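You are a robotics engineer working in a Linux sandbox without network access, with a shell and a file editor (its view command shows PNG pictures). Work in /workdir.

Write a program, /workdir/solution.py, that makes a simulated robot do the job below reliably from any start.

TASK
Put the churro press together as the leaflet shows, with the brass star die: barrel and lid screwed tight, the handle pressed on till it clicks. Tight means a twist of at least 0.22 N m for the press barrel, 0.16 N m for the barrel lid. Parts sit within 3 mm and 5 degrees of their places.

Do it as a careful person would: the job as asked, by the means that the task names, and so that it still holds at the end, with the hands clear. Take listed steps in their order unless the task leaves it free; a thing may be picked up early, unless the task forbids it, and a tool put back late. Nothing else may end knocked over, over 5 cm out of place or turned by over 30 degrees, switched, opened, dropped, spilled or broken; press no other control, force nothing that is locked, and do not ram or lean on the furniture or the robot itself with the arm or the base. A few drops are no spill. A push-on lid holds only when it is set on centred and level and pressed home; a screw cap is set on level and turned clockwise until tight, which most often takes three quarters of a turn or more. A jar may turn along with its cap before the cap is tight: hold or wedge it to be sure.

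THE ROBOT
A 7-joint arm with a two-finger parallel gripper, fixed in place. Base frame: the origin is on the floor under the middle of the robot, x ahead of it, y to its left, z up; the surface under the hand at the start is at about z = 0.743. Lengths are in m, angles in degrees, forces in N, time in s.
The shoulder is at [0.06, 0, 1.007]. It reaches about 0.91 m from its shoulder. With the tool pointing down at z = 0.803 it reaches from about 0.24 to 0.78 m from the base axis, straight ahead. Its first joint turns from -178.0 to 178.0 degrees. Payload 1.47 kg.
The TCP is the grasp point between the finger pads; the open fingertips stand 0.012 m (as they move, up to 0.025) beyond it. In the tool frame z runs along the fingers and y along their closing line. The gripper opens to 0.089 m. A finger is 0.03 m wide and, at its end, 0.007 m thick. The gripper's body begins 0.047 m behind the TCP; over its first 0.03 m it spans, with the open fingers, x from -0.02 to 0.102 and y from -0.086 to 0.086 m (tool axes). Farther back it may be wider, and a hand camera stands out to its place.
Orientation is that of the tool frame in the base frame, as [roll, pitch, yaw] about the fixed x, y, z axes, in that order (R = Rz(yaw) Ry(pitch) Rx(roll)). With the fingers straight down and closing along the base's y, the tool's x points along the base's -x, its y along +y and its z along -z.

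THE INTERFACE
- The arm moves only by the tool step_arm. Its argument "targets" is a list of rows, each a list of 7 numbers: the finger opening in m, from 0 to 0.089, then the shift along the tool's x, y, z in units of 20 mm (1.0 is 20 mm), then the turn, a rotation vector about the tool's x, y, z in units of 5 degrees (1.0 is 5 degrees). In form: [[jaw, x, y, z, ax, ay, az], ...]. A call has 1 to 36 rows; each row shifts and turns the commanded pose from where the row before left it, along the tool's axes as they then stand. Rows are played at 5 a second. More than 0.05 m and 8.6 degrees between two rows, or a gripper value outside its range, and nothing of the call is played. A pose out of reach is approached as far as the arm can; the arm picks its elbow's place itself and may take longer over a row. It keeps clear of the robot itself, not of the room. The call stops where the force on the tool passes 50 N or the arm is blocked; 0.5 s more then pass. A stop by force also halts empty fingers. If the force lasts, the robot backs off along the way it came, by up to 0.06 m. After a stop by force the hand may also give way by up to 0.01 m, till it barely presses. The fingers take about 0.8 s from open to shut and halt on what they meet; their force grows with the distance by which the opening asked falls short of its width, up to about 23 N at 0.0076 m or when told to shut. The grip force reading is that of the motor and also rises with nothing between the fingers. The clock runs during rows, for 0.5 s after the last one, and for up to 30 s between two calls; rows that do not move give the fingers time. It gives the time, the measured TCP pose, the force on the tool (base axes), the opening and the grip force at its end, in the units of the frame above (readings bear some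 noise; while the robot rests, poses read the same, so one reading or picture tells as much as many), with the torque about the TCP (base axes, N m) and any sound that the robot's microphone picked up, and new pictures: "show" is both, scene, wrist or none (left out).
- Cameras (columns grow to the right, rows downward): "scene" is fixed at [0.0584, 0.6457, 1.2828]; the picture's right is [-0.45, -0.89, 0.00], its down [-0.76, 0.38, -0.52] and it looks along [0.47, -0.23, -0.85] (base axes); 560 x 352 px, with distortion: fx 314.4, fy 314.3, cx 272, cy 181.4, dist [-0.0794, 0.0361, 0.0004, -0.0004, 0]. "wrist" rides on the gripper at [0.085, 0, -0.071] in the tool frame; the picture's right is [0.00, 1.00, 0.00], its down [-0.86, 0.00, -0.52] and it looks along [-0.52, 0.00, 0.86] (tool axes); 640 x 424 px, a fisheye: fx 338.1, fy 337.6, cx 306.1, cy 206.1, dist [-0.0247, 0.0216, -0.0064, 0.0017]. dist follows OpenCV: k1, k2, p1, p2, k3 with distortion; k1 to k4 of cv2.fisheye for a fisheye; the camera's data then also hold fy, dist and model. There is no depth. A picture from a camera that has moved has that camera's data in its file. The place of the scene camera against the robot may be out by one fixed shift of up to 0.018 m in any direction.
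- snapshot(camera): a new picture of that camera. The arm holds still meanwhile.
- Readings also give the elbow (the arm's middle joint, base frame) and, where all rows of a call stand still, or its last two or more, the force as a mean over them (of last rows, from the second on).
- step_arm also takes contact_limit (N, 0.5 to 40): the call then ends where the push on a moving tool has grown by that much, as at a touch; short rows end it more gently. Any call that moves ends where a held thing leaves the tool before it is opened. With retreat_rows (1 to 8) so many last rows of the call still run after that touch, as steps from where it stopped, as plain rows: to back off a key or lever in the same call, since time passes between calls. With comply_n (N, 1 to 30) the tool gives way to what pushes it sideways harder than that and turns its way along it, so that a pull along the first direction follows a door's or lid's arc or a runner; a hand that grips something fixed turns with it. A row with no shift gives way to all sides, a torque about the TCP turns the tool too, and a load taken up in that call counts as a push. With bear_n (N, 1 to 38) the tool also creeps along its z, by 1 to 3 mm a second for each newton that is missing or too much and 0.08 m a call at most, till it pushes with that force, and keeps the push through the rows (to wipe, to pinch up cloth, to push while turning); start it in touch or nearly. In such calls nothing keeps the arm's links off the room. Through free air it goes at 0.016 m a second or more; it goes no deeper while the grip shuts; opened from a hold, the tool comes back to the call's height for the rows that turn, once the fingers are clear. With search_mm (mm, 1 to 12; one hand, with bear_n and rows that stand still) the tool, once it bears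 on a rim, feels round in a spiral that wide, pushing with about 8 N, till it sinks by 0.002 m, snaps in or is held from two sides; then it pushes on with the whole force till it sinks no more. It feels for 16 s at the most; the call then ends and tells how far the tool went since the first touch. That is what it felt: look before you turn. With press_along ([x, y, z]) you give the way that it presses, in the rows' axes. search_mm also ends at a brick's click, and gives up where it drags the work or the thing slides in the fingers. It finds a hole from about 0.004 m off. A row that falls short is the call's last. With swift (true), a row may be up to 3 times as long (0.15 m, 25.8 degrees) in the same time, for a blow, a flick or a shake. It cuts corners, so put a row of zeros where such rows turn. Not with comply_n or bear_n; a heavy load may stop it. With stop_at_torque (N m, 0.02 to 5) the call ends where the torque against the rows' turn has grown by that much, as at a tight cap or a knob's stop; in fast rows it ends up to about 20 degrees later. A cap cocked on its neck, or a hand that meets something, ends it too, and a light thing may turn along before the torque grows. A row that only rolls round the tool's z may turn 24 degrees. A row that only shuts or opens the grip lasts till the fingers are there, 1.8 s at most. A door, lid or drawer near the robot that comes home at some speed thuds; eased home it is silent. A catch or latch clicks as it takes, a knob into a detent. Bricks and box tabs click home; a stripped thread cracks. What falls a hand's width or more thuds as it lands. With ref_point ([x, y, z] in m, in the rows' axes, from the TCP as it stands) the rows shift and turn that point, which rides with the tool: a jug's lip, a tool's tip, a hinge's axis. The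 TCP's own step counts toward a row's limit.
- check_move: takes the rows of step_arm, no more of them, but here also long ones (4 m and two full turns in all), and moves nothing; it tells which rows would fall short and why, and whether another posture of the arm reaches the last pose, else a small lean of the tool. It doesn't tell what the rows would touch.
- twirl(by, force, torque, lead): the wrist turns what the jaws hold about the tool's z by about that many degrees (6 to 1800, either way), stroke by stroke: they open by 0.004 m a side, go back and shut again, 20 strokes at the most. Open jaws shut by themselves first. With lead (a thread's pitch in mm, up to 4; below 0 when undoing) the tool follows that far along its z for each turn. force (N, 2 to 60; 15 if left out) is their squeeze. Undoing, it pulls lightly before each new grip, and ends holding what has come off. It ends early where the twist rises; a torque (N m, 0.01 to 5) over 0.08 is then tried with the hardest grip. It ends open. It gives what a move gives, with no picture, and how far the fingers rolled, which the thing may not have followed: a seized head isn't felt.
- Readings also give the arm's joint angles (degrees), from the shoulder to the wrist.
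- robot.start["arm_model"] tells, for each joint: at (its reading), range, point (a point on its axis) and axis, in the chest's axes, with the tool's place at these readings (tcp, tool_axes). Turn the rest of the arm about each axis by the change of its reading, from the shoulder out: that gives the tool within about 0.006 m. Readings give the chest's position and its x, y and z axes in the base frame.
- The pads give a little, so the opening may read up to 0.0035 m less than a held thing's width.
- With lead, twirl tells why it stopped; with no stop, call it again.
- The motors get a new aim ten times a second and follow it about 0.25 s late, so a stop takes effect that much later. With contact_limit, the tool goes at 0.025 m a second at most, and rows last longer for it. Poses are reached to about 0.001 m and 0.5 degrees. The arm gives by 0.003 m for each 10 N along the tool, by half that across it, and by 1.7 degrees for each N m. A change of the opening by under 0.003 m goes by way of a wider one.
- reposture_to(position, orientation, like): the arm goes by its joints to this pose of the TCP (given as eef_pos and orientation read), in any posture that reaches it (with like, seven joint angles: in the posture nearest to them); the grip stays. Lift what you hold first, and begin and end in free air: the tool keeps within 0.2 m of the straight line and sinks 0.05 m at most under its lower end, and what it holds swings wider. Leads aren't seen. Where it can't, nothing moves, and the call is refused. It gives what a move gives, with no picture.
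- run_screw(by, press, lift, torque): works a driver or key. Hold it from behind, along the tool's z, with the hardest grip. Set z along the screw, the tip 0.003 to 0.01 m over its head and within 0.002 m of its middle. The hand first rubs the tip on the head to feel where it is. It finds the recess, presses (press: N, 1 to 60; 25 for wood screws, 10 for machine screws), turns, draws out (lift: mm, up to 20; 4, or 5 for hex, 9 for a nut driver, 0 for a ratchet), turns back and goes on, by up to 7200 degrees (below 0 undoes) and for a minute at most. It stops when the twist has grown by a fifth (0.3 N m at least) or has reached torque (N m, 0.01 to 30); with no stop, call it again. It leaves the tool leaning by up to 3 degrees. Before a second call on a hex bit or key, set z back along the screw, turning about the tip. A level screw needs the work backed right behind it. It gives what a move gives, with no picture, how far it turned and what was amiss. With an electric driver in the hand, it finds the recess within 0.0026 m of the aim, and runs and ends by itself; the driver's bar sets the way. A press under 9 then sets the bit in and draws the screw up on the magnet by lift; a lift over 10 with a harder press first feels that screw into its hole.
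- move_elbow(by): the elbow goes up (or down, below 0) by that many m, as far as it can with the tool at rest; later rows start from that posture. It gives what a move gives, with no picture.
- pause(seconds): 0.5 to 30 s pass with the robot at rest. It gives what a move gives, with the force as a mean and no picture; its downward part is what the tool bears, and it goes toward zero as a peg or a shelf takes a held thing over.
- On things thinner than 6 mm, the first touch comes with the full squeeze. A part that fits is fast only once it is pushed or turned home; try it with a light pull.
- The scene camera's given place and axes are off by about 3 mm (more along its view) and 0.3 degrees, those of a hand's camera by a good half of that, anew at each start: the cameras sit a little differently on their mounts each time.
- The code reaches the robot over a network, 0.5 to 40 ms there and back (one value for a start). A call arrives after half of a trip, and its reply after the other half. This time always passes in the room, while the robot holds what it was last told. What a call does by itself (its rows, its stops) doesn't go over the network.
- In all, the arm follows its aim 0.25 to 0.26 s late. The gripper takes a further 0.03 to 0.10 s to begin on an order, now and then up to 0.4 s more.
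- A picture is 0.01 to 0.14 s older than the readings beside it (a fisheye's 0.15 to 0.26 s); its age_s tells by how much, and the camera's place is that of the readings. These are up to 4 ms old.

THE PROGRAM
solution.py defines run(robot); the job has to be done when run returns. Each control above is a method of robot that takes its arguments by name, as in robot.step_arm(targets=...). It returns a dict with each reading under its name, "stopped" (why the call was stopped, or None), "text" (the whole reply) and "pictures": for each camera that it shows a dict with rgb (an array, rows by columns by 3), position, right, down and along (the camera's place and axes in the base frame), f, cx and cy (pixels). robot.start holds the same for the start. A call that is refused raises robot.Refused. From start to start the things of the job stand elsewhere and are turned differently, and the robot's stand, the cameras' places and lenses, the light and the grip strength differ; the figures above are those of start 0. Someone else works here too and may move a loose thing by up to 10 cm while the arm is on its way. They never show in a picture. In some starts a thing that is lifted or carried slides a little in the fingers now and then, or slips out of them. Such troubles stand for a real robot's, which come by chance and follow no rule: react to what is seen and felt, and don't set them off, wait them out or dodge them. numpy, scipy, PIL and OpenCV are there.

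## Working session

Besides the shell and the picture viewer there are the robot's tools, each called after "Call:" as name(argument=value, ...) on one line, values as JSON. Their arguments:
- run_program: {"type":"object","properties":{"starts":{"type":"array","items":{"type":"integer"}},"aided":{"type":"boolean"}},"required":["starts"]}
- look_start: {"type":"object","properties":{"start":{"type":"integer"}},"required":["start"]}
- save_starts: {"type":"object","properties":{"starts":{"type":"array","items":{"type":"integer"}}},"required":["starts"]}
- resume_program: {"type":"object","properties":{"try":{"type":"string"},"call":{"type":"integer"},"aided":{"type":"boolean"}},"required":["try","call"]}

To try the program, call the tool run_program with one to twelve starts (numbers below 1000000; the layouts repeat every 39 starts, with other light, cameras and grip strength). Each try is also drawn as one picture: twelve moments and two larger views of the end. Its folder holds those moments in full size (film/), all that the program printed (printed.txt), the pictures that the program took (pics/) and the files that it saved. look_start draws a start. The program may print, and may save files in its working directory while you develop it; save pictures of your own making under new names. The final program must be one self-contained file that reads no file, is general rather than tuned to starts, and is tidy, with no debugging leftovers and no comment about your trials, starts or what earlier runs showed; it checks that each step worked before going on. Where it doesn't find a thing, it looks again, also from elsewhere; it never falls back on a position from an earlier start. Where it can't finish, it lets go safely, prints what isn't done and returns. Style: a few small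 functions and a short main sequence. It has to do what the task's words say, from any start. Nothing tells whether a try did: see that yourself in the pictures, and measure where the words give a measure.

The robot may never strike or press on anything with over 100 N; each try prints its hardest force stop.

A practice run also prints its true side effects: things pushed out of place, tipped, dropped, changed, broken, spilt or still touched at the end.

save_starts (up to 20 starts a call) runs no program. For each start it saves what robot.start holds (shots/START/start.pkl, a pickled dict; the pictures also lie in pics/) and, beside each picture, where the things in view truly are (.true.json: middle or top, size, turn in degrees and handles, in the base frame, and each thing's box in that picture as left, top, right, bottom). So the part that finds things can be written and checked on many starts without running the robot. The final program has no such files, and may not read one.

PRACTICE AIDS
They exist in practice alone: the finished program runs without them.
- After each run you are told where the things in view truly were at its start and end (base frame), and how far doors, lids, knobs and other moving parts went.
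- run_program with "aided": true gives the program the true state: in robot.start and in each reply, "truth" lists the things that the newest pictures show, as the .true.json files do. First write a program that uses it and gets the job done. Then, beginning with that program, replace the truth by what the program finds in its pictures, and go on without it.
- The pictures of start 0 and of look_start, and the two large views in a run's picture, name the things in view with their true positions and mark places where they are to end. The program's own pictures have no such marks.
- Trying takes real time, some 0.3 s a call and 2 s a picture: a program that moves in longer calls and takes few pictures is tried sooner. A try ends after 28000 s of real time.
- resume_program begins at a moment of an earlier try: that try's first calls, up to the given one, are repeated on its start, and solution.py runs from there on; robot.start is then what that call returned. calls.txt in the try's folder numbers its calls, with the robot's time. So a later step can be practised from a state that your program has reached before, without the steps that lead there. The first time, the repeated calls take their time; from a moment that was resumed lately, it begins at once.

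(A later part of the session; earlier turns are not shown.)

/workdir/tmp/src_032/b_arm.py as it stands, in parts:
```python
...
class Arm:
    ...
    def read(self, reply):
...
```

```bash
cd /workdir; for s in 247 251 240 243; do echo == $s; awk '/SABOTAGE far/{f=1} f' runs/034_start$s/notes.txt | grep -vE "twin|stand |twist|refound" | head -$([ $s = 247 ] && echo 16 || echo 14) | cut -c1-150; done; for s in 220 221 222 223; do echo == $s;  grep -A4 "s nudge" runs/034_start$s/notes.txt | grep -E "nudge|truth|STOP|barred" | cut -c1-150; done
```

```text
== 247
560 758s SABOTAGE far handle (0.7 0.5 0.7) 0.7724
560 758s TROUBLE let go
566 770s truth wooden handle [0.501, 0.512, 0.753] -> [0.691, 0.497, 0.75] tilt 0
603 836s located handle 0.6523 [0.6915 0.4966 0.7391 t0.0 y94.3] err(0.5 -0.4 -0.4) T t0 y94.0
603 836s plan handle inf None
603 836s rescue handle inf None
604 845s nudge handle 70 None None None
604 845s nudge handle 70 None None None
604 845s nudge handle 70 None None None
604 845s TROUBLE the handle could not be picked up where it lay
644 912s located handle 0.5856 [0.6914 0.4972 0.7401 t0.0 y94.7] err(0.4 0.2 0.6) T t0 y94.0
644 912s plan handle inf None
644 912s rescue handle inf None
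645 919s nudge handle 70 None None None
645 919s nudge handle 70 None None None
645 919s nudge handle 70 None None None
== 251
698 950s SABOTAGE far handle (0.6 0.5 0.7) 0.7499
698 950s TROUBLE let go
704 962s truth wooden handle [0.249, 0.483, 0.753] -> [0.652, 0.509, 0.75] tilt 0
740 1021s located handle 0.7222 [0.6524 0.5085 0.7398 t0.0 y130.0] err(0.4 -0.5 0.3) T t0 y-50.0
740 1021s plan handle inf None
740 1021s rescue handle inf None
741 1029s nudge handle 30.02 (0.7 0.5 0.8) (0.6 0.5 0.8) (0.6 0.0 -0.8)
747 1042s TROUBLE the handle could not be picked up where it lay
753 1055s truth wooden handle [0.652, 0.509, 0.75] -> [0.623, 0.503, 0.75] tilt 0
788 1111s located handle 0.5761 [0.6228 0.5027 0.7406 t0.0 y124.4] err(-0.2 -0.3 1.1) T t0 y-56.0
788 1111s plan handle inf None
788 1111s rescue handle inf None
789 1119s nudge handle 8.122 (0.7 0.5 0.8) (0.6 0.5 0.8) (0.2 0.2 -0.9)
795 1133s TROUBLE the handle could not be picked up where it lay
== 240
167 219s SABOTAGE far star die (0.8 0.4 0.7) 0.8335
167 219s TROUBLE let go
173 231s truth star die [0.212, 0.602, 0.757] -> [0.825, 0.4, 0.757] tilt 68
201 275s located star die 0.69 [0.8387 0.4065 0.7512 t67.1 y-159.2] err(0.4 0.2 0.4) T t68 y-104.0
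201 275s plan star die 9.9 30
207 282s located star die 0.6795 [0.8386 0.4064 0.7513 t67.1 y-159.2] err(0.2 0.2 0.5) T t68 y-104.0
222 296s reached (-0.0 -0.2 0.0)
223 298s gripped 0.046 0.0452 [31.0, 76.0, -9.0, 44.0, 26.0, 24.0, -6.0]
229 305s held star die 0.4702 [0.5129 0.4934 0.8393 t0.8 y151.7] err(0.1 0.3 0.3) T t1 y178.0 (-0.7 0.1 0.1)
229 305s press 0.5114 [0.5130 0.4917 0.7430 t0.0 y-28.6] err(0.3 -0.4) y-28.0
238 315s lowered star die 0.005723 (-0.7 0.5 0.1) row 10: contact
246 323s truth star die [0.513, 0.493, 0.855] -> [0.513, 0.491, 0.801] tilt 0
251 330s press 0.5203 [0.5125 0.4921 0.7430 t0.0 y-28.3] err(-0.2 -0.0) y-28.0
251 330s inspect star die 0.5931 [0.5128 0.4915 0.7843 t0.0 y151.4] err(-0.2 0.5 -0.7) T t0 y176.0
== 243
104 137s SABOTAGE far seal (0.6 0.5 0.7) 0.7604
104 137s TROUBLE let go
110 150s truth barrel seal [0.37, 0.425, 0.75] -> [0.66, 0.514, 0.742] tilt 0
122 159s shift None
139 189s located seal 0.7841 [0.6602 0.5142 0.7397 t0.0 y45.0] err(0.2 0.2 -0.3) T t0 y-23.0
139 189s plan seal 115.7 22
139 189s rescue seal 119 22
146 204s located seal 0.7794 [0.6602 0.5142 0.7397 t0.0 y45.0] err(0.2 0.2 -0.3) T t0 y-23.0
163 220s reached (-0.4 0.5 0.2)
164 221s gripped 0.059 0.0582 [45.0, 71.0, -15.0, 46.0, 32.0, 45.0, 138.0]
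170 229s held seal 0.6073 [0.3584 0.5975 0.8383 t1.0 y65.7] err(-0.6 0.5 -0.7) T t1 y-2.0 (-1.2 -1.2 0.7)
170 229s press 0.4964 [0.3574 0.5949 0.7430 t0.0 y-54.3] err(0.1 -0.8) y-54.0
177 235s STOP row 1: the held thing left the tool [0.359, 0.594, 0.841]
177 235s TROUBLE a move fell short: row 1: the held thing left the tool
== 220
50 75s nudge seal 37.85 (0.4 -0.0 0.8) (0.4 -0.1 0.8) (-0.4 -0.4 -0.8)
64 107s truth barrel seal [0.415, -0.095, 0.749] -> [0.415, -0.109, 0.745] tilt 0
277 350s nudge barrel 19.13 (0.5 0.1 0.8) (0.5 0.2 0.8) (0.0 0.3 -0.9)
289 379s truth press barrel [0.509, 0.196, 0.798] -> [0.524, 0.223, 0.798] tilt 0
633 794s nudge lid 25.58 (0.6 -0.1 0.8) (0.5 -0.1 0.8) (0.0 0.0 -1.0)
645 823s truth barrel lid [0.51, -0.094, 0.754] -> [0.459, -0.131, 0.754] tilt 0
853 1117s nudge drip dish 4.466 (0.3 0.2 0.8) (0.3 0.1 0.8) (-0.0 -0.3 -0.9)
865 1144s truth drip dish [0.309, 0.154, 0.751] -> [0.355, 0.127, 0.751] tilt 0
== 221
120 156s nudge star die 6.168 (0.3 0.7 0.8) (0.3 0.6 0.8) (0.2 0.2 -0.9)
133 187s truth star die [0.299, 0.669, 0.756] -> [0.296, 0.664, 0.756] tilt 0
982 1114s nudge plunger 5.387 (0.2 0.6 0.8) (0.2 0.6 0.8) (0.6 0.0 -0.8)
994 1141s truth press plunger [0.207, 0.576, 0.808] -> [0.231, 0.56, 0.809] tilt 0
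1187 1430s nudge handle 14.54 (0.2 0.3 0.8) (0.3 0.3 0.8) (0.0 0.0 -1.0)
1199 1457s truth wooden handle [0.255, 0.327, 0.753] -> [0.318, 0.328, 0.753] tilt 0
== 222
51 75s nudge seal 32.81 (0.4 0.4 0.8) (0.3 0.3 0.8) (0.0 0.0 -1.0)
146 200s nudge star die 21.17 (0.2 0.6 0.8) (0.2 0.6 0.8) (0.0 0.0 -1.0)
159 237s truth star die [0.193, 0.619, 0.759] -> [0.193, 0.681, 0.759] tilt 0
281 395s nudge barrel 39.47 (0.2 0.8 0.8) (0.2 0.7 0.8) (0.4 0.4 -0.8)
293 425s truth press barrel [0.236, 0.755, 0.798] -> [0.277, 0.747, 0.798] tilt 0
== 223
287 367s nudge plunger 5.222 (0.3 0.5 0.8) (0.2 0.5 0.8) (0.0 0.0 -1.0)
290 378s STOP row 5: contact [0.304, 0.486, 0.843]
388 502s nudge lid 18.52 (0.6 0.3 0.8) (0.6 0.3 0.8) (0.0 0.0 -1.0)
400 528s truth barrel lid [0.583, 0.318, 0.754] -> [0.519, 0.318, 0.754] tilt 0
538 756s nudge handle 6.951 (0.5 0.5 0.8) (0.5 0.5 0.8) (0.2 -0.2 -0.9)
550 789s truth wooden handle [0.503, 0.467, 0.753] -> [0.521, 0.406, 0.753] tilt 0
642 942s nudge drip dish 17.36 (0.4 0.2 0.8) (0.5 0.2 0.8) (0.0 0.0 -1.0)
654 968s truth drip dish [0.452, 0.197, 0.751] -> [0.483, 0.252, 0.751] tilt 0
```

```bash
cd /workdir; grep -E "barrel|twist|TROUBLE" runs/034_start221/notes.txt | grep -v found | cut -c1-420 | head -40; grep -B6 -A6 "STOP" runs/034_start223/notes.txt | cut -c1-170
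```

```text
99 130s truth barrel seal [0.48, 0.453, 0.841] -> [0.479, 0.453, 0.799] tilt 0
126 173s TROUBLE the star die could not be picked up where it lay
228 299s located barrel 0.5159 [0.4015 0.5711 0.7424 t0.0 y45.0] err(0.5 0.1 -0.6) T t0 y93.0
228 299s plan barrel 0 0
234 305s located barrel 0.5134 [0.4015 0.5711 0.7425 t0.0 y45.0] err(0.5 0.1 -0.5) T t0 y93.0
258 330s held barrel 0.6609 [0.4779 0.4523 0.8466 t0.8 y45.5] err(0.6 0.0 -0.5) T t0 y94.0 (-0.3 -0.0 0.4)
267 339s lowered barrel -0.0005305 (0.0 0.1 -2.3) row 6: contact
275 346s truth press barrel [0.478, 0.452, 0.902] -> [0.479, 0.453, 0.862] tilt 0
280 355s inspect barrel 0.5948 [0.4787 0.4531 0.8066 t0.0 y45.7] err(-0.3 0.1 -0.4) T t0 y94.0
300 429s twirled barrel the twist at the wrist rose to the torque asked for [45.0, 32.0, 3.0, 84.0, -2.0, 64.0, 65.0] 0.9048 0.0703
308 436s twist 0.2 0.00 0.17@0.15/87 0.14@0.18/87 0.06@0.18/86 0.19@0.00/86 0.09@0.14/86 0.18@0.16/86 0.07@0.11/86 0.18@0.00/86 -0.1@0.03/86 -0.03@0.04/86 0.2@0.00/86 -0.07@0.06/86 0.13@0.00/86 0.06@0.00/86 0.17@0.00/86 0.12@0.00/86 0.15@0.00/86 0.15@0.00/86 0.06@0.00/86 0.15@0.00/86 0.0@0.07/86 0.14@0.08/86 0.16@0.21/85
387 497s truth press barrel [0.479, 0.453, 0.862] -> [0.479, 0.453, 0.856] tilt 0
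392 504s inspect barrel 0.5998 [0.4785 0.4531 0.8006 t0.0 y55.8] err(-0.5 0.1 -0.4) T t0 y85.0
414 540s twirled barrel the twist at the wrist rose to the torque asked for [30.0, 34.0, 22.0, 84.0, -13.0, 66.0, -56.0] 0.9042 0.0702
426 550s twist 0.36 0.28 0.19@0.28/85 0.33@0.25/85 0.11@0.23/84 0.25@0.21/84 0.32@0.25/84 0.29@0.24/84 0.23@0.18/84 0.05@0.18/84 0.21@0.24/83 0.05@0.25/83 0.14@0.29/83 0.27@0.26/83 0.27@0.29/83 0.21@0.00/83 -0.1@0.02/83 0.03@0.07/83 0.14@0.05/83 -0.17@0.10/83 0.15@0.00/83 0.2@0.00/83 0.13@0.00/83 0.15@0.00/83 0.13@0.00/83
530 633s inspect barrel 0.6387 [0.4787 0.4530 0.8001 t0.0 y55.6] err(-0.3 -0.0 -0.9) T t0 y83.0
545 662s twirled barrel the twist at the wrist rose to the torque asked for [29.0, 34.0, 24.0, 83.0, -15.0, 66.0, -69.0] 0.9037 0.0705
557 672s twist 0.22 0.25 0.19@0.21/83 0.13@0.25/83 0.22@0.24/82 0.08@0.18/82 0.07@0.13/82 0.14@0.27/82 0.23@0.00/82 0.16@0.21/82 0.12@0.17/82 0.07@0.12/82 0.22@0.20/82 0.16@0.00/82 -0.01@0.10/82 0.23@0.00/82 -0.04@0.08/82 0.08@0.00/82 0.13@0.00/82 0.15@0.00/82 0.08@0.00/82 0.06@0.00/82 -0.01@0.03/82 0.16@0.00/82 -0.05@0.04/82
649 750s inspect barrel 0.6509 [0.4788 0.4529 0.8006 t0.0 y55.4] err(-0.2 -0.1 -0.4) T t0 y82.0
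672 789s twirled barrel the twist at the wrist rose to the torque asked for [28.0, 34.0, 26.0, 83.0, -15.0, 66.0, -69.0] 0.9048 0.0704
684 799s twist 0.28 0.28 0.23@0.26/82 0.15@0.19/82 0.17@0.22/82 0.28@0.21/82 0.08@0.18/82 0.15@0.19/82 0.07@0.16/82 0.03@0.10/82 -0.0@0.10/82 0.07@0.12/82 0.01@0.09/82 0.14@0.00/82 0.1@0.10/82 0.18@0.00/82 0.14@0.00/82 0.14@0.00/82 0.04@0.00/82 0.11@0.00/82 0.03@0.00/82 0.15@0.00/82 0.16@0.00/82 0.16@0.00/82 0.11@0.16/82
772 872s inspect barrel 0.6204 [0.4787 0.4531 0.8006 t0.0 y55.4] err(-0.3 0.1 -0.4) T t0 y82.0
772 872s TROUBLE the barrel did not come tight
801 914s inspect barrel 0.5982 [0.4786 0.4532 0.8005 t0.0 y55.5] err(-0.4 0.2 -0.5) T t0 y82.0
817 949s twirled barrel the twist at the wrist rose to the torque asked for [46.0, 31.0, 1.0, 84.0, -1.0, 64.0, -77.0] 0.904 0.07
825 955s twist 0.2 0.00 0.18@0.24/81 0.22@0.26/81 0.12@0.22/81 0.15@0.21/81 0.15@0.24/81 0.16@0.22/81 0.2@0.25/81 0.24@0.26/81 0.04@0.13/81 0.18@0.21/81 0.2@0.00/81 0.11@0.17/81 0.16@0.20/81 0.18@0.00/81 0.1@0.14/81 0.03@0.12/81 0.2@0.00/81 0.2@0.00/81 0.2@0.00/81 0.12@0.00/81 0.08@0.00/81 0.12@0.00/81 0.22@0.00/81
917 1028s inspect barrel 0.6076 [0.4787 0.4531 0.8009 t0.0 y55.3] err(-0.3 0.1 -0.1) T t0 y81.0
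931 1061s twirled barrel the twist at the wrist rose to the torque asked for [46.0, 32.0, 2.0, 83.0, -1.0, 65.0, -76.0] 0.9045 0.0701
943 1071s twist 0.24 0.19 0.25@0.28/81 0.28@0.30/81
966 1094s inspect barrel 0.639 [0.4787 0.4528 0.8006 t0.0 y55.3] err(-0.3 -0.2 -0.4) T t0 y81.0
988 1131s TROUBLE the plunger could not be picked up where it lay
1131 1311s truth barrel lid [0.478, 0.453, 0.99] -> [0.479, 0.453, 0.921] tilt 0
1150 1388s twirled lid the twist at the wrist rose to the torque asked for [47.0, 30.0, 1.0, 81.0, -0.0, 68.0, 53.0] 0.9336 0.0719
1158 1395s twist 0.18 0.00 0.28@0.28/-71
1171 1405s truth barrel lid [0.479, 0.453, 0.921] -> [0.479, 0.453, 0.915] tilt 0
1193 1446s TROUBLE the handle could not be picked up where it lay
266 342s truth press barrel [0.369, 0.406, 0.862] -> [0.369, 0.406, 0.856] tilt 0
271 347s press 0.4671 [0.3683 0.4056 0.7429 t0.0 y-56.3] err(-0.4 -0.4) y-56.0
271 347s inspect barrel 0.6093 [0.3685 0.4057 0.8006 t0.0 y-56.1] err(-0.5 -0.3 -0.4) T t0 y-124.0
286 365s located plunger 0.7054 [0.2721 0.5006 0.7420 t0.0 y45.0] err(0.1 -0.4 -1.0) T t0 y-73.0
286 365s SABOTAGE no grip plunger
287 367s nudge plunger 5.222 (0.3 0.5 0.8) (0.2 0.5 0.8) (0.0 0.0 -1.0)
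290 378s STOP row 5: contact [0.304, 0.486, 0.843]
290 378s TROUBLE a move fell short: row 5: contact
308 398s stand 0.2662 [0.3683 0.4055 0.7430 t0.0 y-56.2] err(-0.4 -0.4) y-56.0
308 398s refound plunger 0.7041 [0.2716 0.5008 0.7428 t0.2 y45.0] err(-0.2 -0.1 -0.2) T t0 y-73.0
308 398s refound lid 0.7012 [0.5818 0.3188 0.7426 t1.8 y45.0] err(-1.0 0.5 0.1) T t0 y10.0
308 398s refound handle 0.4634 [0.5047 0.4676 0.7425 t1.6 y116.2] err(1.4 0.7 0.0) T t0 y-66.0
308 398s refound drip dish 0.579 [0.4510 0.1971 0.7419 t2.6 y45.0] err(-0.6 0.1 -0.6) T t0 y-131.0
```

```bash
cd /workdir; awk '$1>=40 && $1<=215' runs/034_start251/notes.txt | grep -E "seal|press " | grep -v found | cut -c1-150 | head -24; python - <<'E'
import glob,re,collections,numpy as np
rounds=collections.defaultdict(list)
for f in sorted(glob.glob('/workdir/runs/02[4-9]*/notes.txt')+glob.glob('/workdir/runs/03*/notes.txt')):
    L=open(f).read().split('\n'); r=collections.defaultdict(list)
    for i,l in enumerate(L):
        m=re.search(r'twirled (barrel|lid) (.{12})',l)
        if m:
            t=L[i+1] if ' twist ' in L[i+1] else ''
            ys=re.findall(r'/(-?\d+)',t); means=[float(x) for x in re.findall(r'@(-?[\d.]+)',t)]
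            r[m[1]].append((len(means)+1,max(means+[0]),(int(ys[0])-int(ys[-1]))%360 if ys else 0,m[2]))
    for k,v in r.items(): rounds[k].append((f.split('/')[3],v))
for k,v in rounds.items():
    print(k,len(v),collections.Counter(len(x[1]) for x in v),'steps',sorted(collections.Counter(x[1][0][0] for x in v).items()))
    for n,x in v:
        if len(x)>1: print('  ',n,[a[:3] for a in x])
E
```

```text
63 82s truth churro press stand [0.332, 0.592, 0.776] -> [0.325, 0.585, 0.776] tilt 0
68 89s press 0.6044 [0.3367 0.6071 0.7430 t0.0 y-27.0] err(0.3 -0.1) y-27.0
83 107s located seal 0.6703 [0.3654 0.3840 0.7484 t9.8 y45.1] err(-0.4 -0.2 0.3) T t10 y-42.0
83 107s plan seal 0.3 0
89 112s located seal 0.6667 [0.3654 0.3841 0.7485 t10.0 y45.1] err(-0.4 -0.1 0.5) T t10 y-42.0
108 131s held seal 0.57 [0.3363 0.6100 0.8443 t1.2 y43.0] err(-0.7 -0.0 0.3) T t2 y-45.0 (-1.9 0.1 -5.2)
108 131s press 0.4498 [0.3366 0.6071 0.7430 t0.0 y-27.0] err(0.2 -0.2) y-27.0
117 140s lowered seal 0.00769 (-0.4 0.1 0.5) row 6: contact
118 158s searched seal 0.006894 (-2.0 3.3 5.0) None
119 159s lowered seal 0.006797 (-0.6 0.9 0.8) row 3: contact
124 162s held seal 0.6207 [0.3367 0.6083 0.8386 t0.2 y43.4] err(-0.3 0.3 -0.4) T t1 y-45.0 (0.0 0.0 -0.0)
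124 162s press 0.4593 [0.3364 0.6067 0.7430 t0.0 y-26.9] err(0.1 -0.5) y-27.0
133 171s lowered seal 0.007833 (0.6 0.4 1.4) row 6: contact
134 180s searched seal 0.007243 (1.2 0.3 1.1) row 3: it sank and bears again, or is held from two sides
135 181s lowered seal 0.007243 (0.7 -0.6 0.9) row 3: contact
140 185s held seal 0.5941 [0.3364 0.6085 0.8423 t0.4 y43.1] err(-0.6 0.4 -0.7) T t1 y-46.0 (-1.0 -0.0 -2.9)
140 185s press 0.4569 [0.3364 0.6066 0.7430 t0.0 y-26.9] err(0.1 -0.7) y-27.0
149 194s lowered seal 0.01165 (-0.1 -0.4 1.0) row 5: contact
150 211s searched seal 0.01063 (-3.1 -2.8 5.2) None
151 212s lowered seal 0.01043 (-0.2 -1.1 1.3) row 3: contact
156 215s held seal 0.5999 [0.3374 0.6062 0.8392 t0.2 y43.2] err(-0.6 0.2 0.2) T t1 y-45.0 (0.4 0.0 -0.4)
156 215s press 0.4314 [0.3362 0.6065 0.7430 t0.0 y-26.8] err(-0.2 -0.7) y-27.0
165 224s lowered seal 0.01179 (-0.7 -0.6 0.3) row 5: contact
166 241s searched seal 0.01068 (2.0 4.5 3.1) None
barrel 75 Counter({1: 63, 2: 10, 3: 1, 6: 1}) steps [(1, 2), (2, 12), (3, 10), (4, 7), (5, 5), (6, 3), (7, 2), (9, 1), (11, 2), (16, 1), (17, 3), (19, 5), (20, 2), (21, 3), (22, 1), (23, 3), (24, 13)]
   024_start11 [(24, 0.29, 3), (3, 0.36, 1)]
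   024_start16 [(24, 0.23, 2), (8, 0.3, 1)]
   024_start2 [(24, 0.25, 2), (2, 0.33, 0)]
   025_start17 [(24, 0.29, 6), (3, 0.3, 0)]
   026_start38 [(24, 0.27, 4), (6, 0.31, 1)]
   029_start112 [(24, 0.29, 3), (4, 0.3, 0)]
   029_start51 [(24, 0.3, 7), (4, 0.36, 0)]
   030_start65 [(24, 0.28, 3), (24, 0.27, 1), (1, 0, 0)]
   032_start208 [(24, 0.26, 1), (4, 0.31, 0)]
   032_start209 [(24, 0.25, 3), (3, 0.3, 0)]
   034_start220 [(24, 0.3, 2), (9, 0.34, 0)]
   034_start221 [(24, 0.21, 2), (24, 0.29, 2), (24, 0.27, 1), (24, 0.26, 0), (24, 0.26, 0), (3, 0.3, 0)]
lid 74 Counter({1: 74}) steps [(1, 22), (2, 48), (3, 2), (4, 1), (8, 1)]
```

```bash
cd /workdir && ls && cat build.sh && wc -l src/* && cat src/f_act.py
```

```text
build.sh
dev
pics
runs
shots
solution.py
src
start0
tmp
#!/bin/bash
cd /workdir
if [ "$1" = final ]; then cat src/*.py | grep -v '^ *note(' > solution.py; elif [ "$1" = sab ]; then cat src/*.py dev/wrap.py dev/sabcfg.py dev/sab.py > solution.py; else cat src/*.py dev/wrap.py > solution.py; fi
python -c "import ast;ast.parse(open('/workdir/solution.py').read())" && wc -l solution.py
  152 src/a1_head.py
   95 src/a2_shapes.py
  114 src/a3_parts.py
  117 src/b_arm.py
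  171 src/c_view.py
  147 src/d_survey.py
  358 src/e_plan.py
  525 src/f_act.py
 1679 total


# ---------------------------------------------------------------- looking about

def travel(arm, bench, goal):
    """Takes the hand to the goal, gently at the end; if there is no way, bars the goal and gives False."""
    arm.lift_elbow()
    route = bench.plan_route(arm, goal)
    if not (route and arm.can_follow(route)):
        note('barred', bool(route), arm.joints)
        bench.barred.append(goal)
        return False
    last = route[-2].p - goal.p
    near = goal.shifted(unit(last) * min(np.linalg.norm(last), 0.05))
    arm.go(*route[:-1], near, step=[0.015] + [0.03] * (len(route) - 2) + [0.02])
    arm.go(goal, step=0.005, contact_limit=12)
    return True


def set_jaw(arm, bench, width):
    """Sets the opening of the empty fingers, drawing back first if they would meet something."""
    if width != arm.jaw:
        backs, (low, high) = np.arange(0, 0.09, 0.02), sorted((width, arm.width))
        hands = stack([backed(arm.pose, back) for back in backs])
        best = np.argmin(bench.crowding(hands, low, slack=(high - low) / 2) + 150 * backs)
        if best:
            note('backed', backs[best])
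            arm.go(within_reach(hands[best]), step=0.015)
        arm.grip(width)


def rise(arm):
    """Draws the hand back along its fingers, then up over everything on the table."""
    arm.lift_elbow()
    if arm.pose.p[2] < TABLE + 0.25:
        arm.move(within_reach(backed(arm.pose, 0.08)), step=0.005, contact_limit=15)
        arm.move(within_reach(arm.pose.shifted(0.02 * UP)), step=0.005, contact_limit=15)
    if arm.stopped and 'force' in arm.stopped and arm.pose.p[2] < TABLE + 0.25:
        raise Trouble('the hand is caught on something')
    arm.move(within_reach(arm.pose.shifted(max(TABLE + 0.34 - arm.pose.p[2], 0) * UP)), step=0.025)


def locate_mat(arm):
    """Finds the mat in the first pictures, else in pictures from all round."""
    found = find_mat(arm.robot.start['pictures'].values())
    for bearing in (0, 50, -50):
        if not found:
            arm.go(Pose(0.3 * level(bearing) + 1.15 * UP, hand_axes(bearing, unit(level(bearing) - UP))))
            found = find_mat([arm.look().picture])
    if not found:
        raise Trouble('the work mat is not in sight')
    return found[0]


def survey(arm, mat, attempt):
    """Five views of the mat from above, which also set the colours; each attempt takes them from other places."""
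    rise(arm)
    arm.unwind()
    arm.jaw, views, out = 0.0, [], mat.R[:, 0]
    middle = mat.p + (0.44 + 0.03 * (attempt % 2)) * UP + 0.04 * min(attempt, 1) * level(137.0 * attempt)
    for ahead, aside, lean in ((-0.07, 0.15, 0.3), (0.07, 0.15, 0.55), (0, 0, 0.45),
                               (-0.07, -0.15, 0.3), (0.07, -0.15, 0.55)):
        R = hand_axes(heading(out), unit(lean * out - UP))
        arm.go(within_reach(Pose(middle + mat.R @ [ahead, aside, 0] - R @ arm.mount.p, R)))
        views.append(arm.look())
    mat, arm.gain = find_mat([view.picture for view in views]) or (mat, arm.gain)
    return Survey([View(view.picture, view.hand, arm.mount, arm.width, arm.gain) for view in views], mat)


def take_stock(arm, bench, attempt):
    """Finds the stand, the parts that are not on it yet, and whatever else lies about."""
    found = survey(arm, bench.mat, attempt)
    stand, quality = found.find_stand()
    note('stand', quality, stand)
    if quality < 0.17:
        raise Trouble('the stand is not in sight')
    known = bench.loose
    bench.loose = {part: stand @ bench.stand.inverse() @ pose for part, pose in known.items() if bench.at_press(pose)}
    bench.mat, bench.stand = found.mat, stand
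    for part in sorted(bench.todo(), key=lambda part: part in bench.dropped):
        pose = bench.loose.get(part) or find_part(found, bench, part, known.get(part))
        if pose or (part in bench.dropped and part is bench.todo()[0]):
            bench.loose[part] = pose or bench.seat(part)
    bench.clutter = found.clutter(bench.things())
    return found.views


def find_part(found, bench, part, last):
    """A part's pose in a survey, or None: where it was last, by what has changed since, or as it is laid out."""
    others = bench.things()
    if part in bench.backgrounds:
        changes = Survey(found.views, found.mat, bench.backgrounds[part])
        pose, quality = changes.refine(part, last, others) if last else (None, 0.0)
        if quality < 0.4:
            fallen = changes.find_fallen(part, others)
            if fallen[1] > max(quality + 0.04, 0.2):
                bench.dropped.add(part)
                pose, quality = fallen
        note('refound', part, quality, pose)
        if quality > 0.2:
            return pose
    if part not in bench.dropped:
        pose, quality = found.find(part, part.rests, others)
        note('found', part, quality, pose)
        if quality > part.least:
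            bench.backgrounds[part] = [view.without(part, pose) for view in found.views]
            return pose
    return None


def look_at(arm, bench, target, count):
    """Views of a point from so many sides."""
    set_jaw(arm, bench, OPEN)
    views = []
    for _ in range(count + 4):
        if travel(arm, bench, bench.plan_look(arm, target, views)):
            views.append(arm.look())
            watch_tall(views[-1], bench)
        if len(views) == count:
            return views
    raise Trouble('there is no way to a good view')


def watch_tall(view, bench):
    """Makes sure that the tall parts in plain view still stand where they were, lest the hand run into one."""
    for part, pose in bench.loose.items():
        if part.height * pose.axis[2] > 0.1 and not bench.at_press(pose):
            points = pose.carry(wire(part.solids, 0.015))
            rays = points[:, None] + (view.camera.p - points)[:, None] * np.linspace(0.05, 0.9, 30)[:, None]
            shown = sample(view.free, view.pixels(points)[None])[0] * (nearest(bench.things(part), rays).min(1) > 0)
            if shown.mean() > 0.7 and locate([view], bench, part, pose)[1] < 0.1:
                raise Trouble(f'the {part.name} is not where it was')


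def calibrate(arm, bench, views):
    """Corrects the camera's place on the hand by fitting the stand to views from all sides."""
    views, before = look_at(arm, bench, bench.stand.p + 0.06 * UP, 3) + views, replace(arm.mount)
    stand, _ = fit_pose(views, STAND.solids, bench.stand, (0.002, 0.002, 0.0002, 0, 0, 1),
                        mount_spread=(0.002, 0.002, 0.002, 0.15, 0.15, 0.15))
    note('calibrated', stand, [round(float(agreement([view], STAND, stand)), 2) for view in views])
    if min(agreement([view], STAND, stand) for view in views) < 0.25:
        arm.mount = before
        raise Trouble('the stand is not where it was')
    bench.stand, arm.calibrated = stand, True


def refit(views, part, guess, spread, others=(), axes=np.eye(3)):
    """The part's pose near a guess, or farther off if that fits badly, and how well the views agree with it."""
    best = guess, 0.0
    for scale in (1, 3, 7):
        if best[1] < 0.45:
            pose, quality = fit_pose(views, part.solids, guess, np.multiply(spread, scale), others, axes=axes)
            best = max(best, (pose, quality / (1 + 0.05 * scale)), key=score)
    shares = [agreement([view], part, best[0], others) for view in views]
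    return best[0], min(max(shares), 1.5 * shares[-1])


def locate(views, bench, part, guess):
    """The same for a part that rests somewhere; one that seems nearly upright is taken to be so."""
    spin, others = 4 if part.period or abs(guess.axis[2]) < 0.9 else 0, bench.things(part)
    pose, quality = refit(views, part, guess, (0.0025, 0.0025, 0.002, 4, 4, spin), others)
    if angle_between(pose.axis, UP) < part.wobble + 4.5 * bench.at_press(pose):
        upright = Pose(pose.p + (pose.axis - UP) * part.height / 2, swing(pose.axis, UP) @ pose.R)
        pose, _ = fit_pose(views, part.solids, upright, (0.0005, 0.0005, 0.0005, 0, 0, spin / 4), others, tries=4)
    if bench.at_press(pose):
        return pose, quality * (part.colour in (GREY, STEEL, WHITE) or colour_share(views, part, pose)[0] > 0.25)
    return pose, quality * np.sqrt(colour_fit(views[-1:], part, pose))


def hub_fit(view, pose):
    """How well the handle's hub shows as it should: grey where its steel mirrors the room and not the mat,
    and with a dark hole at the socket's end alone."""
    def colours(points):
        return sample(view.rgb, view.pixels(pose.carry(points))[None])[0]

    sight, normals = unit(view.camera.p - pose.p - 0.01 * pose.axis), HUB_NORMALS @ pose.R.T
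    facing, socket_facing = (normals @ sight).clip(0), -pose.axis @ sight
    grey = np.where(has_colour(colours(HUB_POINTS), GREY), facing, -facing)[2 * facing * normals[:, 2] > sight[2] + 0.1]
    middle, rim = (np.median(colours(ring(radius, HUB_TOP * (socket_facing < 0)))) + 1 for radius in (0.002, 0.008))
    hole = np.clip(np.log(rim / middle) / 0.4 - 0.25, 0, 1)
    return grey.sum() + 40 * socket_facing * (hole - 0.2 * (socket_facing > 0))


def which_way_up(views, bench, part, pose):
    """Of the poses of a fallen part that look alike from afar, the one that close views bear out best."""
    def evidence(twin):
        total = np.sum(edge_fits(views, part, twin, bench.things(part)) - 0.22)
        total += sum(hub_fit(view, twin) for view in views if part is HANDLE)
        note('twin', part, total, twin)
        return total

    middle, rolls = part.height / 2 * UP, turn(np.outer(np.arange(0, 360, 360 / part.twins), [1, 0, 0]))
    return max((locate(views, bench, part, pose @ Pose(middle - R @ middle, R))[0] for R in rolls), key=evidence)


def find_press(views, bench, others=()):
    """Corrects the press's pose from the views; False if they do not show it there."""
    pose, quality = refit(views, with_parts(STAND, bench.fitted), bench.stand, (0.001, 0.001, 0, 0, 0, 1), others)
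    note('press', quality, pose)
    if quality > 0.25:
        bench.stand = pose
    return quality > 0.25


def locate_press(views, bench, others=()):
    if not find_press(views, bench, others):
        bench.barred.append(views[-1].hand)
        raise Trouble('the press is not where it was')


def inspect(arm, bench, part):
    """Looks from two sides how a part that was let go sits on the press."""
    views = look_at(arm, bench, bench.loose[part].p + part.height * UP, 2)
    locate_press(views, bench, [(part, bench.loose[part])])
    pose, quality = locate(views, bench, part, bench.loose[part])
    note('inspect', part, quality, pose)
    if quality < 0.2:
        bench.barred.append(views[-1].hand)
        bench.lose(part)
        raise Trouble(f'the {part.name} is not where it was let go')
    bench.loose[part] = pose


# ---------------------------------------------------------------- handling

def close_on(arm, bench, hand, width):
    """Goes in along the fingers and grips; if that fails, comes out again, bars the pose and gives False."""
    arm.settle(backed(hand, 0.035))
    outside = arm.pose
    if not arm.feel(0.034 * hand.axis):
        arm.settle(hand)
    note('reached', (hand.p - arm.pose.p) @ hand.R)
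    if (hand.p - arm.pose.p) @ hand.axis < 0.0025:
        arm.grip(0.0)
        note('gripped', width, arm.width, np.round(arm.joints).tolist())
        if -0.004 < arm.width - width < 0.002:
            return True
    arm.grip(width + 2 * SLACK)
    arm.go(outside, step=0.01)
    bench.barred.append(hand)
    return False


def take_hold(arm, bench, hand, width):
    set_jaw(arm, bench, width + 2 * SLACK)
    return travel(arm, bench, backed(hand, 0.035)) and close_on(arm, bench, hand, width)


def let_go(arm, bench):
    bench.held = None
    arm.grip(arm.width + 2 * SLACK)
    arm.go(backed(arm.pose, 0.035), step=0.01)


def free_hand(arm, bench):
    """Puts a part that is still in the fingers down on the mat, or notes that it has slipped out."""
    if bench.held:
        part, grip = bench.held
        with suppress(Trouble, arm.robot.Refused):
            any(arm.holding and travel(arm, bench, bench.plan_rest(arm).shifted(0.02 * UP)) for _ in range(3))
        if arm.holding:
            arm.feel((TABLE - arm.pose.p[2] - 0.02) * UP)
        bench.loose[part], bench.held = arm.pose @ grip.inverse(), None
        if not arm.holding:
            bench.lose(part)
    if arm.holding:
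        let_go(arm, bench)


def draw_nearer(arm, bench):
    """Slides the stand a little toward the robot, by its neck, where the arm's reach calls for that."""
    goal = None if bench.drawn else bench.plan_shift()
    note('shift', goal)
    if goal is None:
        return
    yaws = heading(bench.stand.local(goal.p)) + np.array([90.0, -90.0])
    grips = hold(NECK, yaws)
    grip = grips[np.argmin(sum(bench.cost(stand @ grips, NECK.width, STAND) for stand in (bench.stand, goal)))]
    if take_hold(arm, bench, bench.stand @ grip, NECK.width):
        bench.drawn = True
        arm.move(goal @ grip, step=0.003, twist=1.5, contact_limit=30)
        bench.stand = Pose(arm.pose.p * [1, 1, 0] + TABLE * UP, goal.R)
        let_go(arm, bench)
        locate_press(look_at(arm, bench, bench.stand.p + 0.06 * UP, 2), bench)


def relocate(views, bench, part):
    bench.loose[part], quality = locate(views, bench, part, bench.loose[part])
    note('located', part, quality, bench.loose[part])
    if quality < 0.15:
        raise Trouble(f'the {part.name} is not where it was')


def study(arm, bench, part):
    """Finds a loose part's pose in close views; it takes more of them if the part may lie any way up."""
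    pose, unsure = bench.loose[part], part.twins > 1 and part in bench.dropped
    views = look_at(arm, bench, pose.p + pose.axis * part.grip, 4 if unsure else 2)
    relocate(views[:2], bench, part)
    if unsure:
        bench.loose[part] = which_way_up(views, bench, part, bench.loose[part])
    return views


def nudge(arm, bench, part):
    """Pushes a part that cannot be gripped where it lies a little way, with the shut fingers."""
    set_jaw(arm, bench, 0.0)
    for _ in range(3):
        plan = bench.plan_nudge(part)
        if plan and travel(arm, bench, plan[0].shifted(0.03 * UP)):
            bench.barred.append(plan[0])
            if not arm.feel(plan[0].p - arm.pose.p):
                arm.feel(plan[1].p - plan[0].p, 6.0)
                bench.lose(part)
            arm.feel(0.03 * UP, 15.0)
            return


def fetch(arm, bench, part):
    """Looks at the part closely and picks it up; True if that grip will do for the press."""
    if part not in bench.loose:
        raise Trouble(f'the {part.name} is not in sight')
    if any(other.height > 0.1 for other in bench.loose):
        look_at(arm, bench, bench.loose[part].p + 0.11 * UP, 1)
    for _ in range(4):
        views = study(arm, bench, part)
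        grip, width, direct = bench.plan_grasp(part, arm.pose)
        if not grip:
            break
        set_jaw(arm, bench, width + 2 * SLACK)
        if travel(arm, bench, backed(bench.loose[part] @ grip, 0.035)):
            relocate(views + [arm.look()], bench, part)
            if close_on(arm, bench, bench.loose[part] @ grip, width):
                bench.held = part, bench.loose[part].inverse() @ arm.pose
                if not arm.feel(0.03 * UP, 15.0, 0.008):
                    return direct
                if arm.holding:
                    bench.barred.append(arm.pose)
                    let_go(arm, bench)
                raise Trouble(f'the {part.name} did not come up with the hand')
    nudge(arm, bench, part)
    raise Trouble(f'the {part.name} could not be picked up where it lay')


def check_grip(view, part, grip):
    """The grip as the view shows it, for a part may slide in the fingers."""
    spread = 0.0015, 0.0003, 0.002, 0.7, 3, 3 if part.period else 0
    pose, quality = refit([view], part, view.hand @ grip.inverse(), spread, axes=view.hand.R)
    note('held', part, quality, pose, (view.hand.inverse() @ pose).p - grip.inverse().p)
    if quality < 0.2:
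        raise Trouble(f'the {part.name} does not sit in the fingers as it should')
    return pose.inverse() @ view.hand


def take_aim(arm, bench):
    """From over the press, sees how the held part sits and where the press is; from aside if the hand hides it."""
    (part, grip), view = bench.held, arm.look()
    bench.held = _, grip = part, check_grip(view, part, grip)
    if not find_press([view], bench, [(part, view.hand @ grip.inverse())]):
        sides = stack([view.hand.shifted(0.03 * UP + aside * view.hand.R[:, 1]) for aside in (0.07, -0.07)])
        travel(arm, bench, sides[np.argmin(bench.cost(sides, arm.width, part, 0.0, bench.load()[1]))])
        locate_press([arm.look()], bench, [(part, arm.pose @ grip.inverse())])
        if not travel(arm, bench, view.hand):
            raise Trouble('there is no way back to the press')
    return grip


def lower(arm, part, grip, place):
    """Lowers the held part from over the press to its place, feeling round if it sticks; True if it got there."""
    def over():
        return (arm.pose @ grip.inverse()).p[2] - place.p[2]

    def there():
        return over() <= part.give or (part is HANDLE and bool(arm.sounds))

    start = part.mouth - part.landing + 0.005
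    arm.settle((place @ grip).shifted(start * UP), grip.inverse().p)
    arm.sounds = []
    arm.feel(-(start + 0.002) * UP)
    note('lowered', part, over(), arm.force, arm.stopped)
    if not there():
        arm.still(3, bear_n=5, search_mm=3, press_along=(-UP @ arm.pose.R).tolist())
        note('searched', part, over(), arm.force, arm.stopped)
    if not there():
        arm.feel(-(over() + 0.002) * UP)
        note('lowered', part, over(), arm.force, arm.stopped)
    if part is HANDLE and there() and not arm.sounds:
        arm.feel(-0.01 * UP, 14.0)
        note('pressed', part, over(), arm.force, arm.sounds)
    return there()


def put_on(arm, bench):
    """Carries the held part to the press, sets it in its place and lets go."""
    part, grip = bench.held
    for attempt in range(5):
        if not travel(arm, bench, bench.plan_hover(bench.plan_place(part, grip, arm.pose) @ grip)):
            continue
        grip = take_aim(arm, bench)
        place = bench.plan_place(part, grip, arm.pose)
        aim = place.shifted(0.0007 * (attempt > 1) * level(120.0 * attempt))
        if turn_between((place @ grip).R, arm.pose.R) < 8 and lower(arm, part, grip, aim):
            bench.loose[part], bench.pressed = place, bench.pressed or part is HANDLE
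            let_go(arm, bench)
            return inspect(arm, bench, part)
    raise Trouble(f'the {part.name} would not go in')


def test_twist(arm, part):
    """Grips and turns on slowly; True once the thread resists with the part's torque."""
    rest = arm.twist(6)
    arm.grip(0.0)
    for _ in range(24):
        arm.go(Pose(arm.pose.p, turn(-0.7 * UP) @ arm.pose.R))
        twist = arm.twist(4) - rest if arm.torque[2] - rest > 0.7 * part.torque else 0.0
        note('twist', round(arm.torque[2] - rest, 2), '%.2f' % twist)
        if twist > 0.9 * part.torque:
            return True
    return False


def screw(arm, bench, part):
    """Turns a part that sits on its thread clockwise until it is tight."""
    for _ in range(4):
        hands = bench.seat(part, min(bench.loose[part].p[2] - TABLE, part.landing)) @ hold(part, YAWS)
        hand = hands[np.argmin(bench.cost(hands, part.width, part) + 0.1 * np.abs(posture(hands)[2] + 80))]
        if take_hold(arm, bench, hand, part.width):
            arm.twirl(by=360 * THREAD_LENGTH / THREAD_PITCH + 200, force=20, torque=part.torque,
                      lead=1000 * THREAD_PITCH)
            note('twirled', part, arm.stopped, np.round(arm.joints).tolist(), arm.pose.p[2], arm.width)
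            tight = arm.stopped and test_twist(arm, part)
            bench.loose[part] = bench.seat(part)
            let_go(arm, bench)
            inspect(arm, bench, part)
            if tight:
                return
    raise Trouble(f'the {part.name} did not come tight')


def straighten(arm, bench):
    """Turns the handle, where it sits on the rod, along the bridge and presses it home."""
    grips = hold(HANDLE, HANDLE.yaws)
    grip = grips[np.argmin(bench.cost(bench.loose[HANDLE] @ grips, HANDLE.width, HANDLE))]
    if take_hold(arm, bench, bench.loose[HANDLE] @ grip, HANDLE.width):
        place = bench.plan_place(HANDLE, grip, arm.pose)
        arm.go(Pose(arm.pose.p, (place @ grip).R), twist=3)
        arm.feel(-0.006 * UP, 14.0)
        bench.loose[HANDLE], bench.pressed = place, True
        let_go(arm, bench)
        inspect(arm, bench, HANDLE)


def slide_in(arm, bench):
    """Pushes the dish along the stand's plate toward the pins under the die; from afar, not quite all the way."""
    set_jaw(arm, bench, 0.0)
    for _ in range(4):
        _, start, end = bench.plan_push(bench.loose[DISH].p)
        note('push', _, start and float(angle_between(start.axis, -UP)), bench.offset(DISH))
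        if start and travel(arm, bench, backed(start, 0.03)):
            break
    else:
        raise Trouble('there is no way to push the drip dish in')
    way, short = unit(end.p - start.p), 0.016 if np.linalg.norm(end.p - start.p) > 0.045 else 0.004
    arm.settle(backed(start, 0.03))
    if not arm.feel(0.029 * start.axis):
        arm.settle(start)
        if not arm.feel(end.p - start.p - short * way) and short < 0.01:
            arm.feel(0.007 * way, 3.0, 0.001)
        bench.loose[DISH] = bench.seat(DISH).shifted(min((arm.pose.p - end.p) @ way, 0) * way)
    note('pushed', (arm.pose.p - end.p) @ way, arm.force, arm.stopped, arm.joints)
    arm.go(start, backed(start, 0.03), step=0.012)
    inspect(arm, bench, DISH)


def assemble(arm, bench, part):
    """One step of the leaflet, taken up wherever the part is now."""
    if part in bench.loose and bench.at_press(bench.loose[part]):
        inspect(arm, bench, part)
    if not bench.landed(part):
        if part is DISH:
            bench.plan_entry()
        if not fetch(arm, bench, part):
            raise Trouble(f'the {part.name} has to be stood up first')
        put_on(arm, bench)
    if bench.landed(part) and part.torque:
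        screw(arm, bench, part)
    for _ in range(5):
        if part in (HANDLE, DISH) and bench.landed(part) and not bench.seated(part):
            (slide_in if part is DISH else straighten)(arm, bench)
    if not bench.seated(part):
        raise Trouble(f'the {part.name} does not sit right')
    bench.fitted.append(part)
    del bench.loose[part]
    if part is DISH:
        bench.fitted.remove(HANDLE)
        bench.loose[HANDLE] = bench.seat(HANDLE)


def work(arm, bench, attempt):
    """Takes stock of the table, then follows the leaflet from the first step that is not done."""
    free_hand(arm, bench)
    bench.mat = bench.mat or locate_mat(arm)
    views = take_stock(arm, bench, attempt)
    if not arm.calibrated:
        calibrate(arm, bench, views)
    if not bench.fitted:
        draw_nearer(arm, bench)
    while bench.todo():
        assemble(arm, bench, bench.todo()[0])


def run(robot):
    arm, bench = Arm(robot), Bench()
    for attempt in range(ATTEMPTS):
        try:
            work(arm, bench, attempt)
            break
        except (Trouble, robot.Refused) as trouble:
            note('TROUBLE', trouble)
            print('Taking stock again:', trouble)
    with suppress(Trouble, robot.Refused):
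        free_hand(arm, bench)
    with suppress(Trouble, robot.Refused):
        rise(arm)
    left = ', '.join(part.name for part in bench.todo())
    print(f'Not done, still to be fitted: {left}.' if left else 'The churro press is put together.')
```

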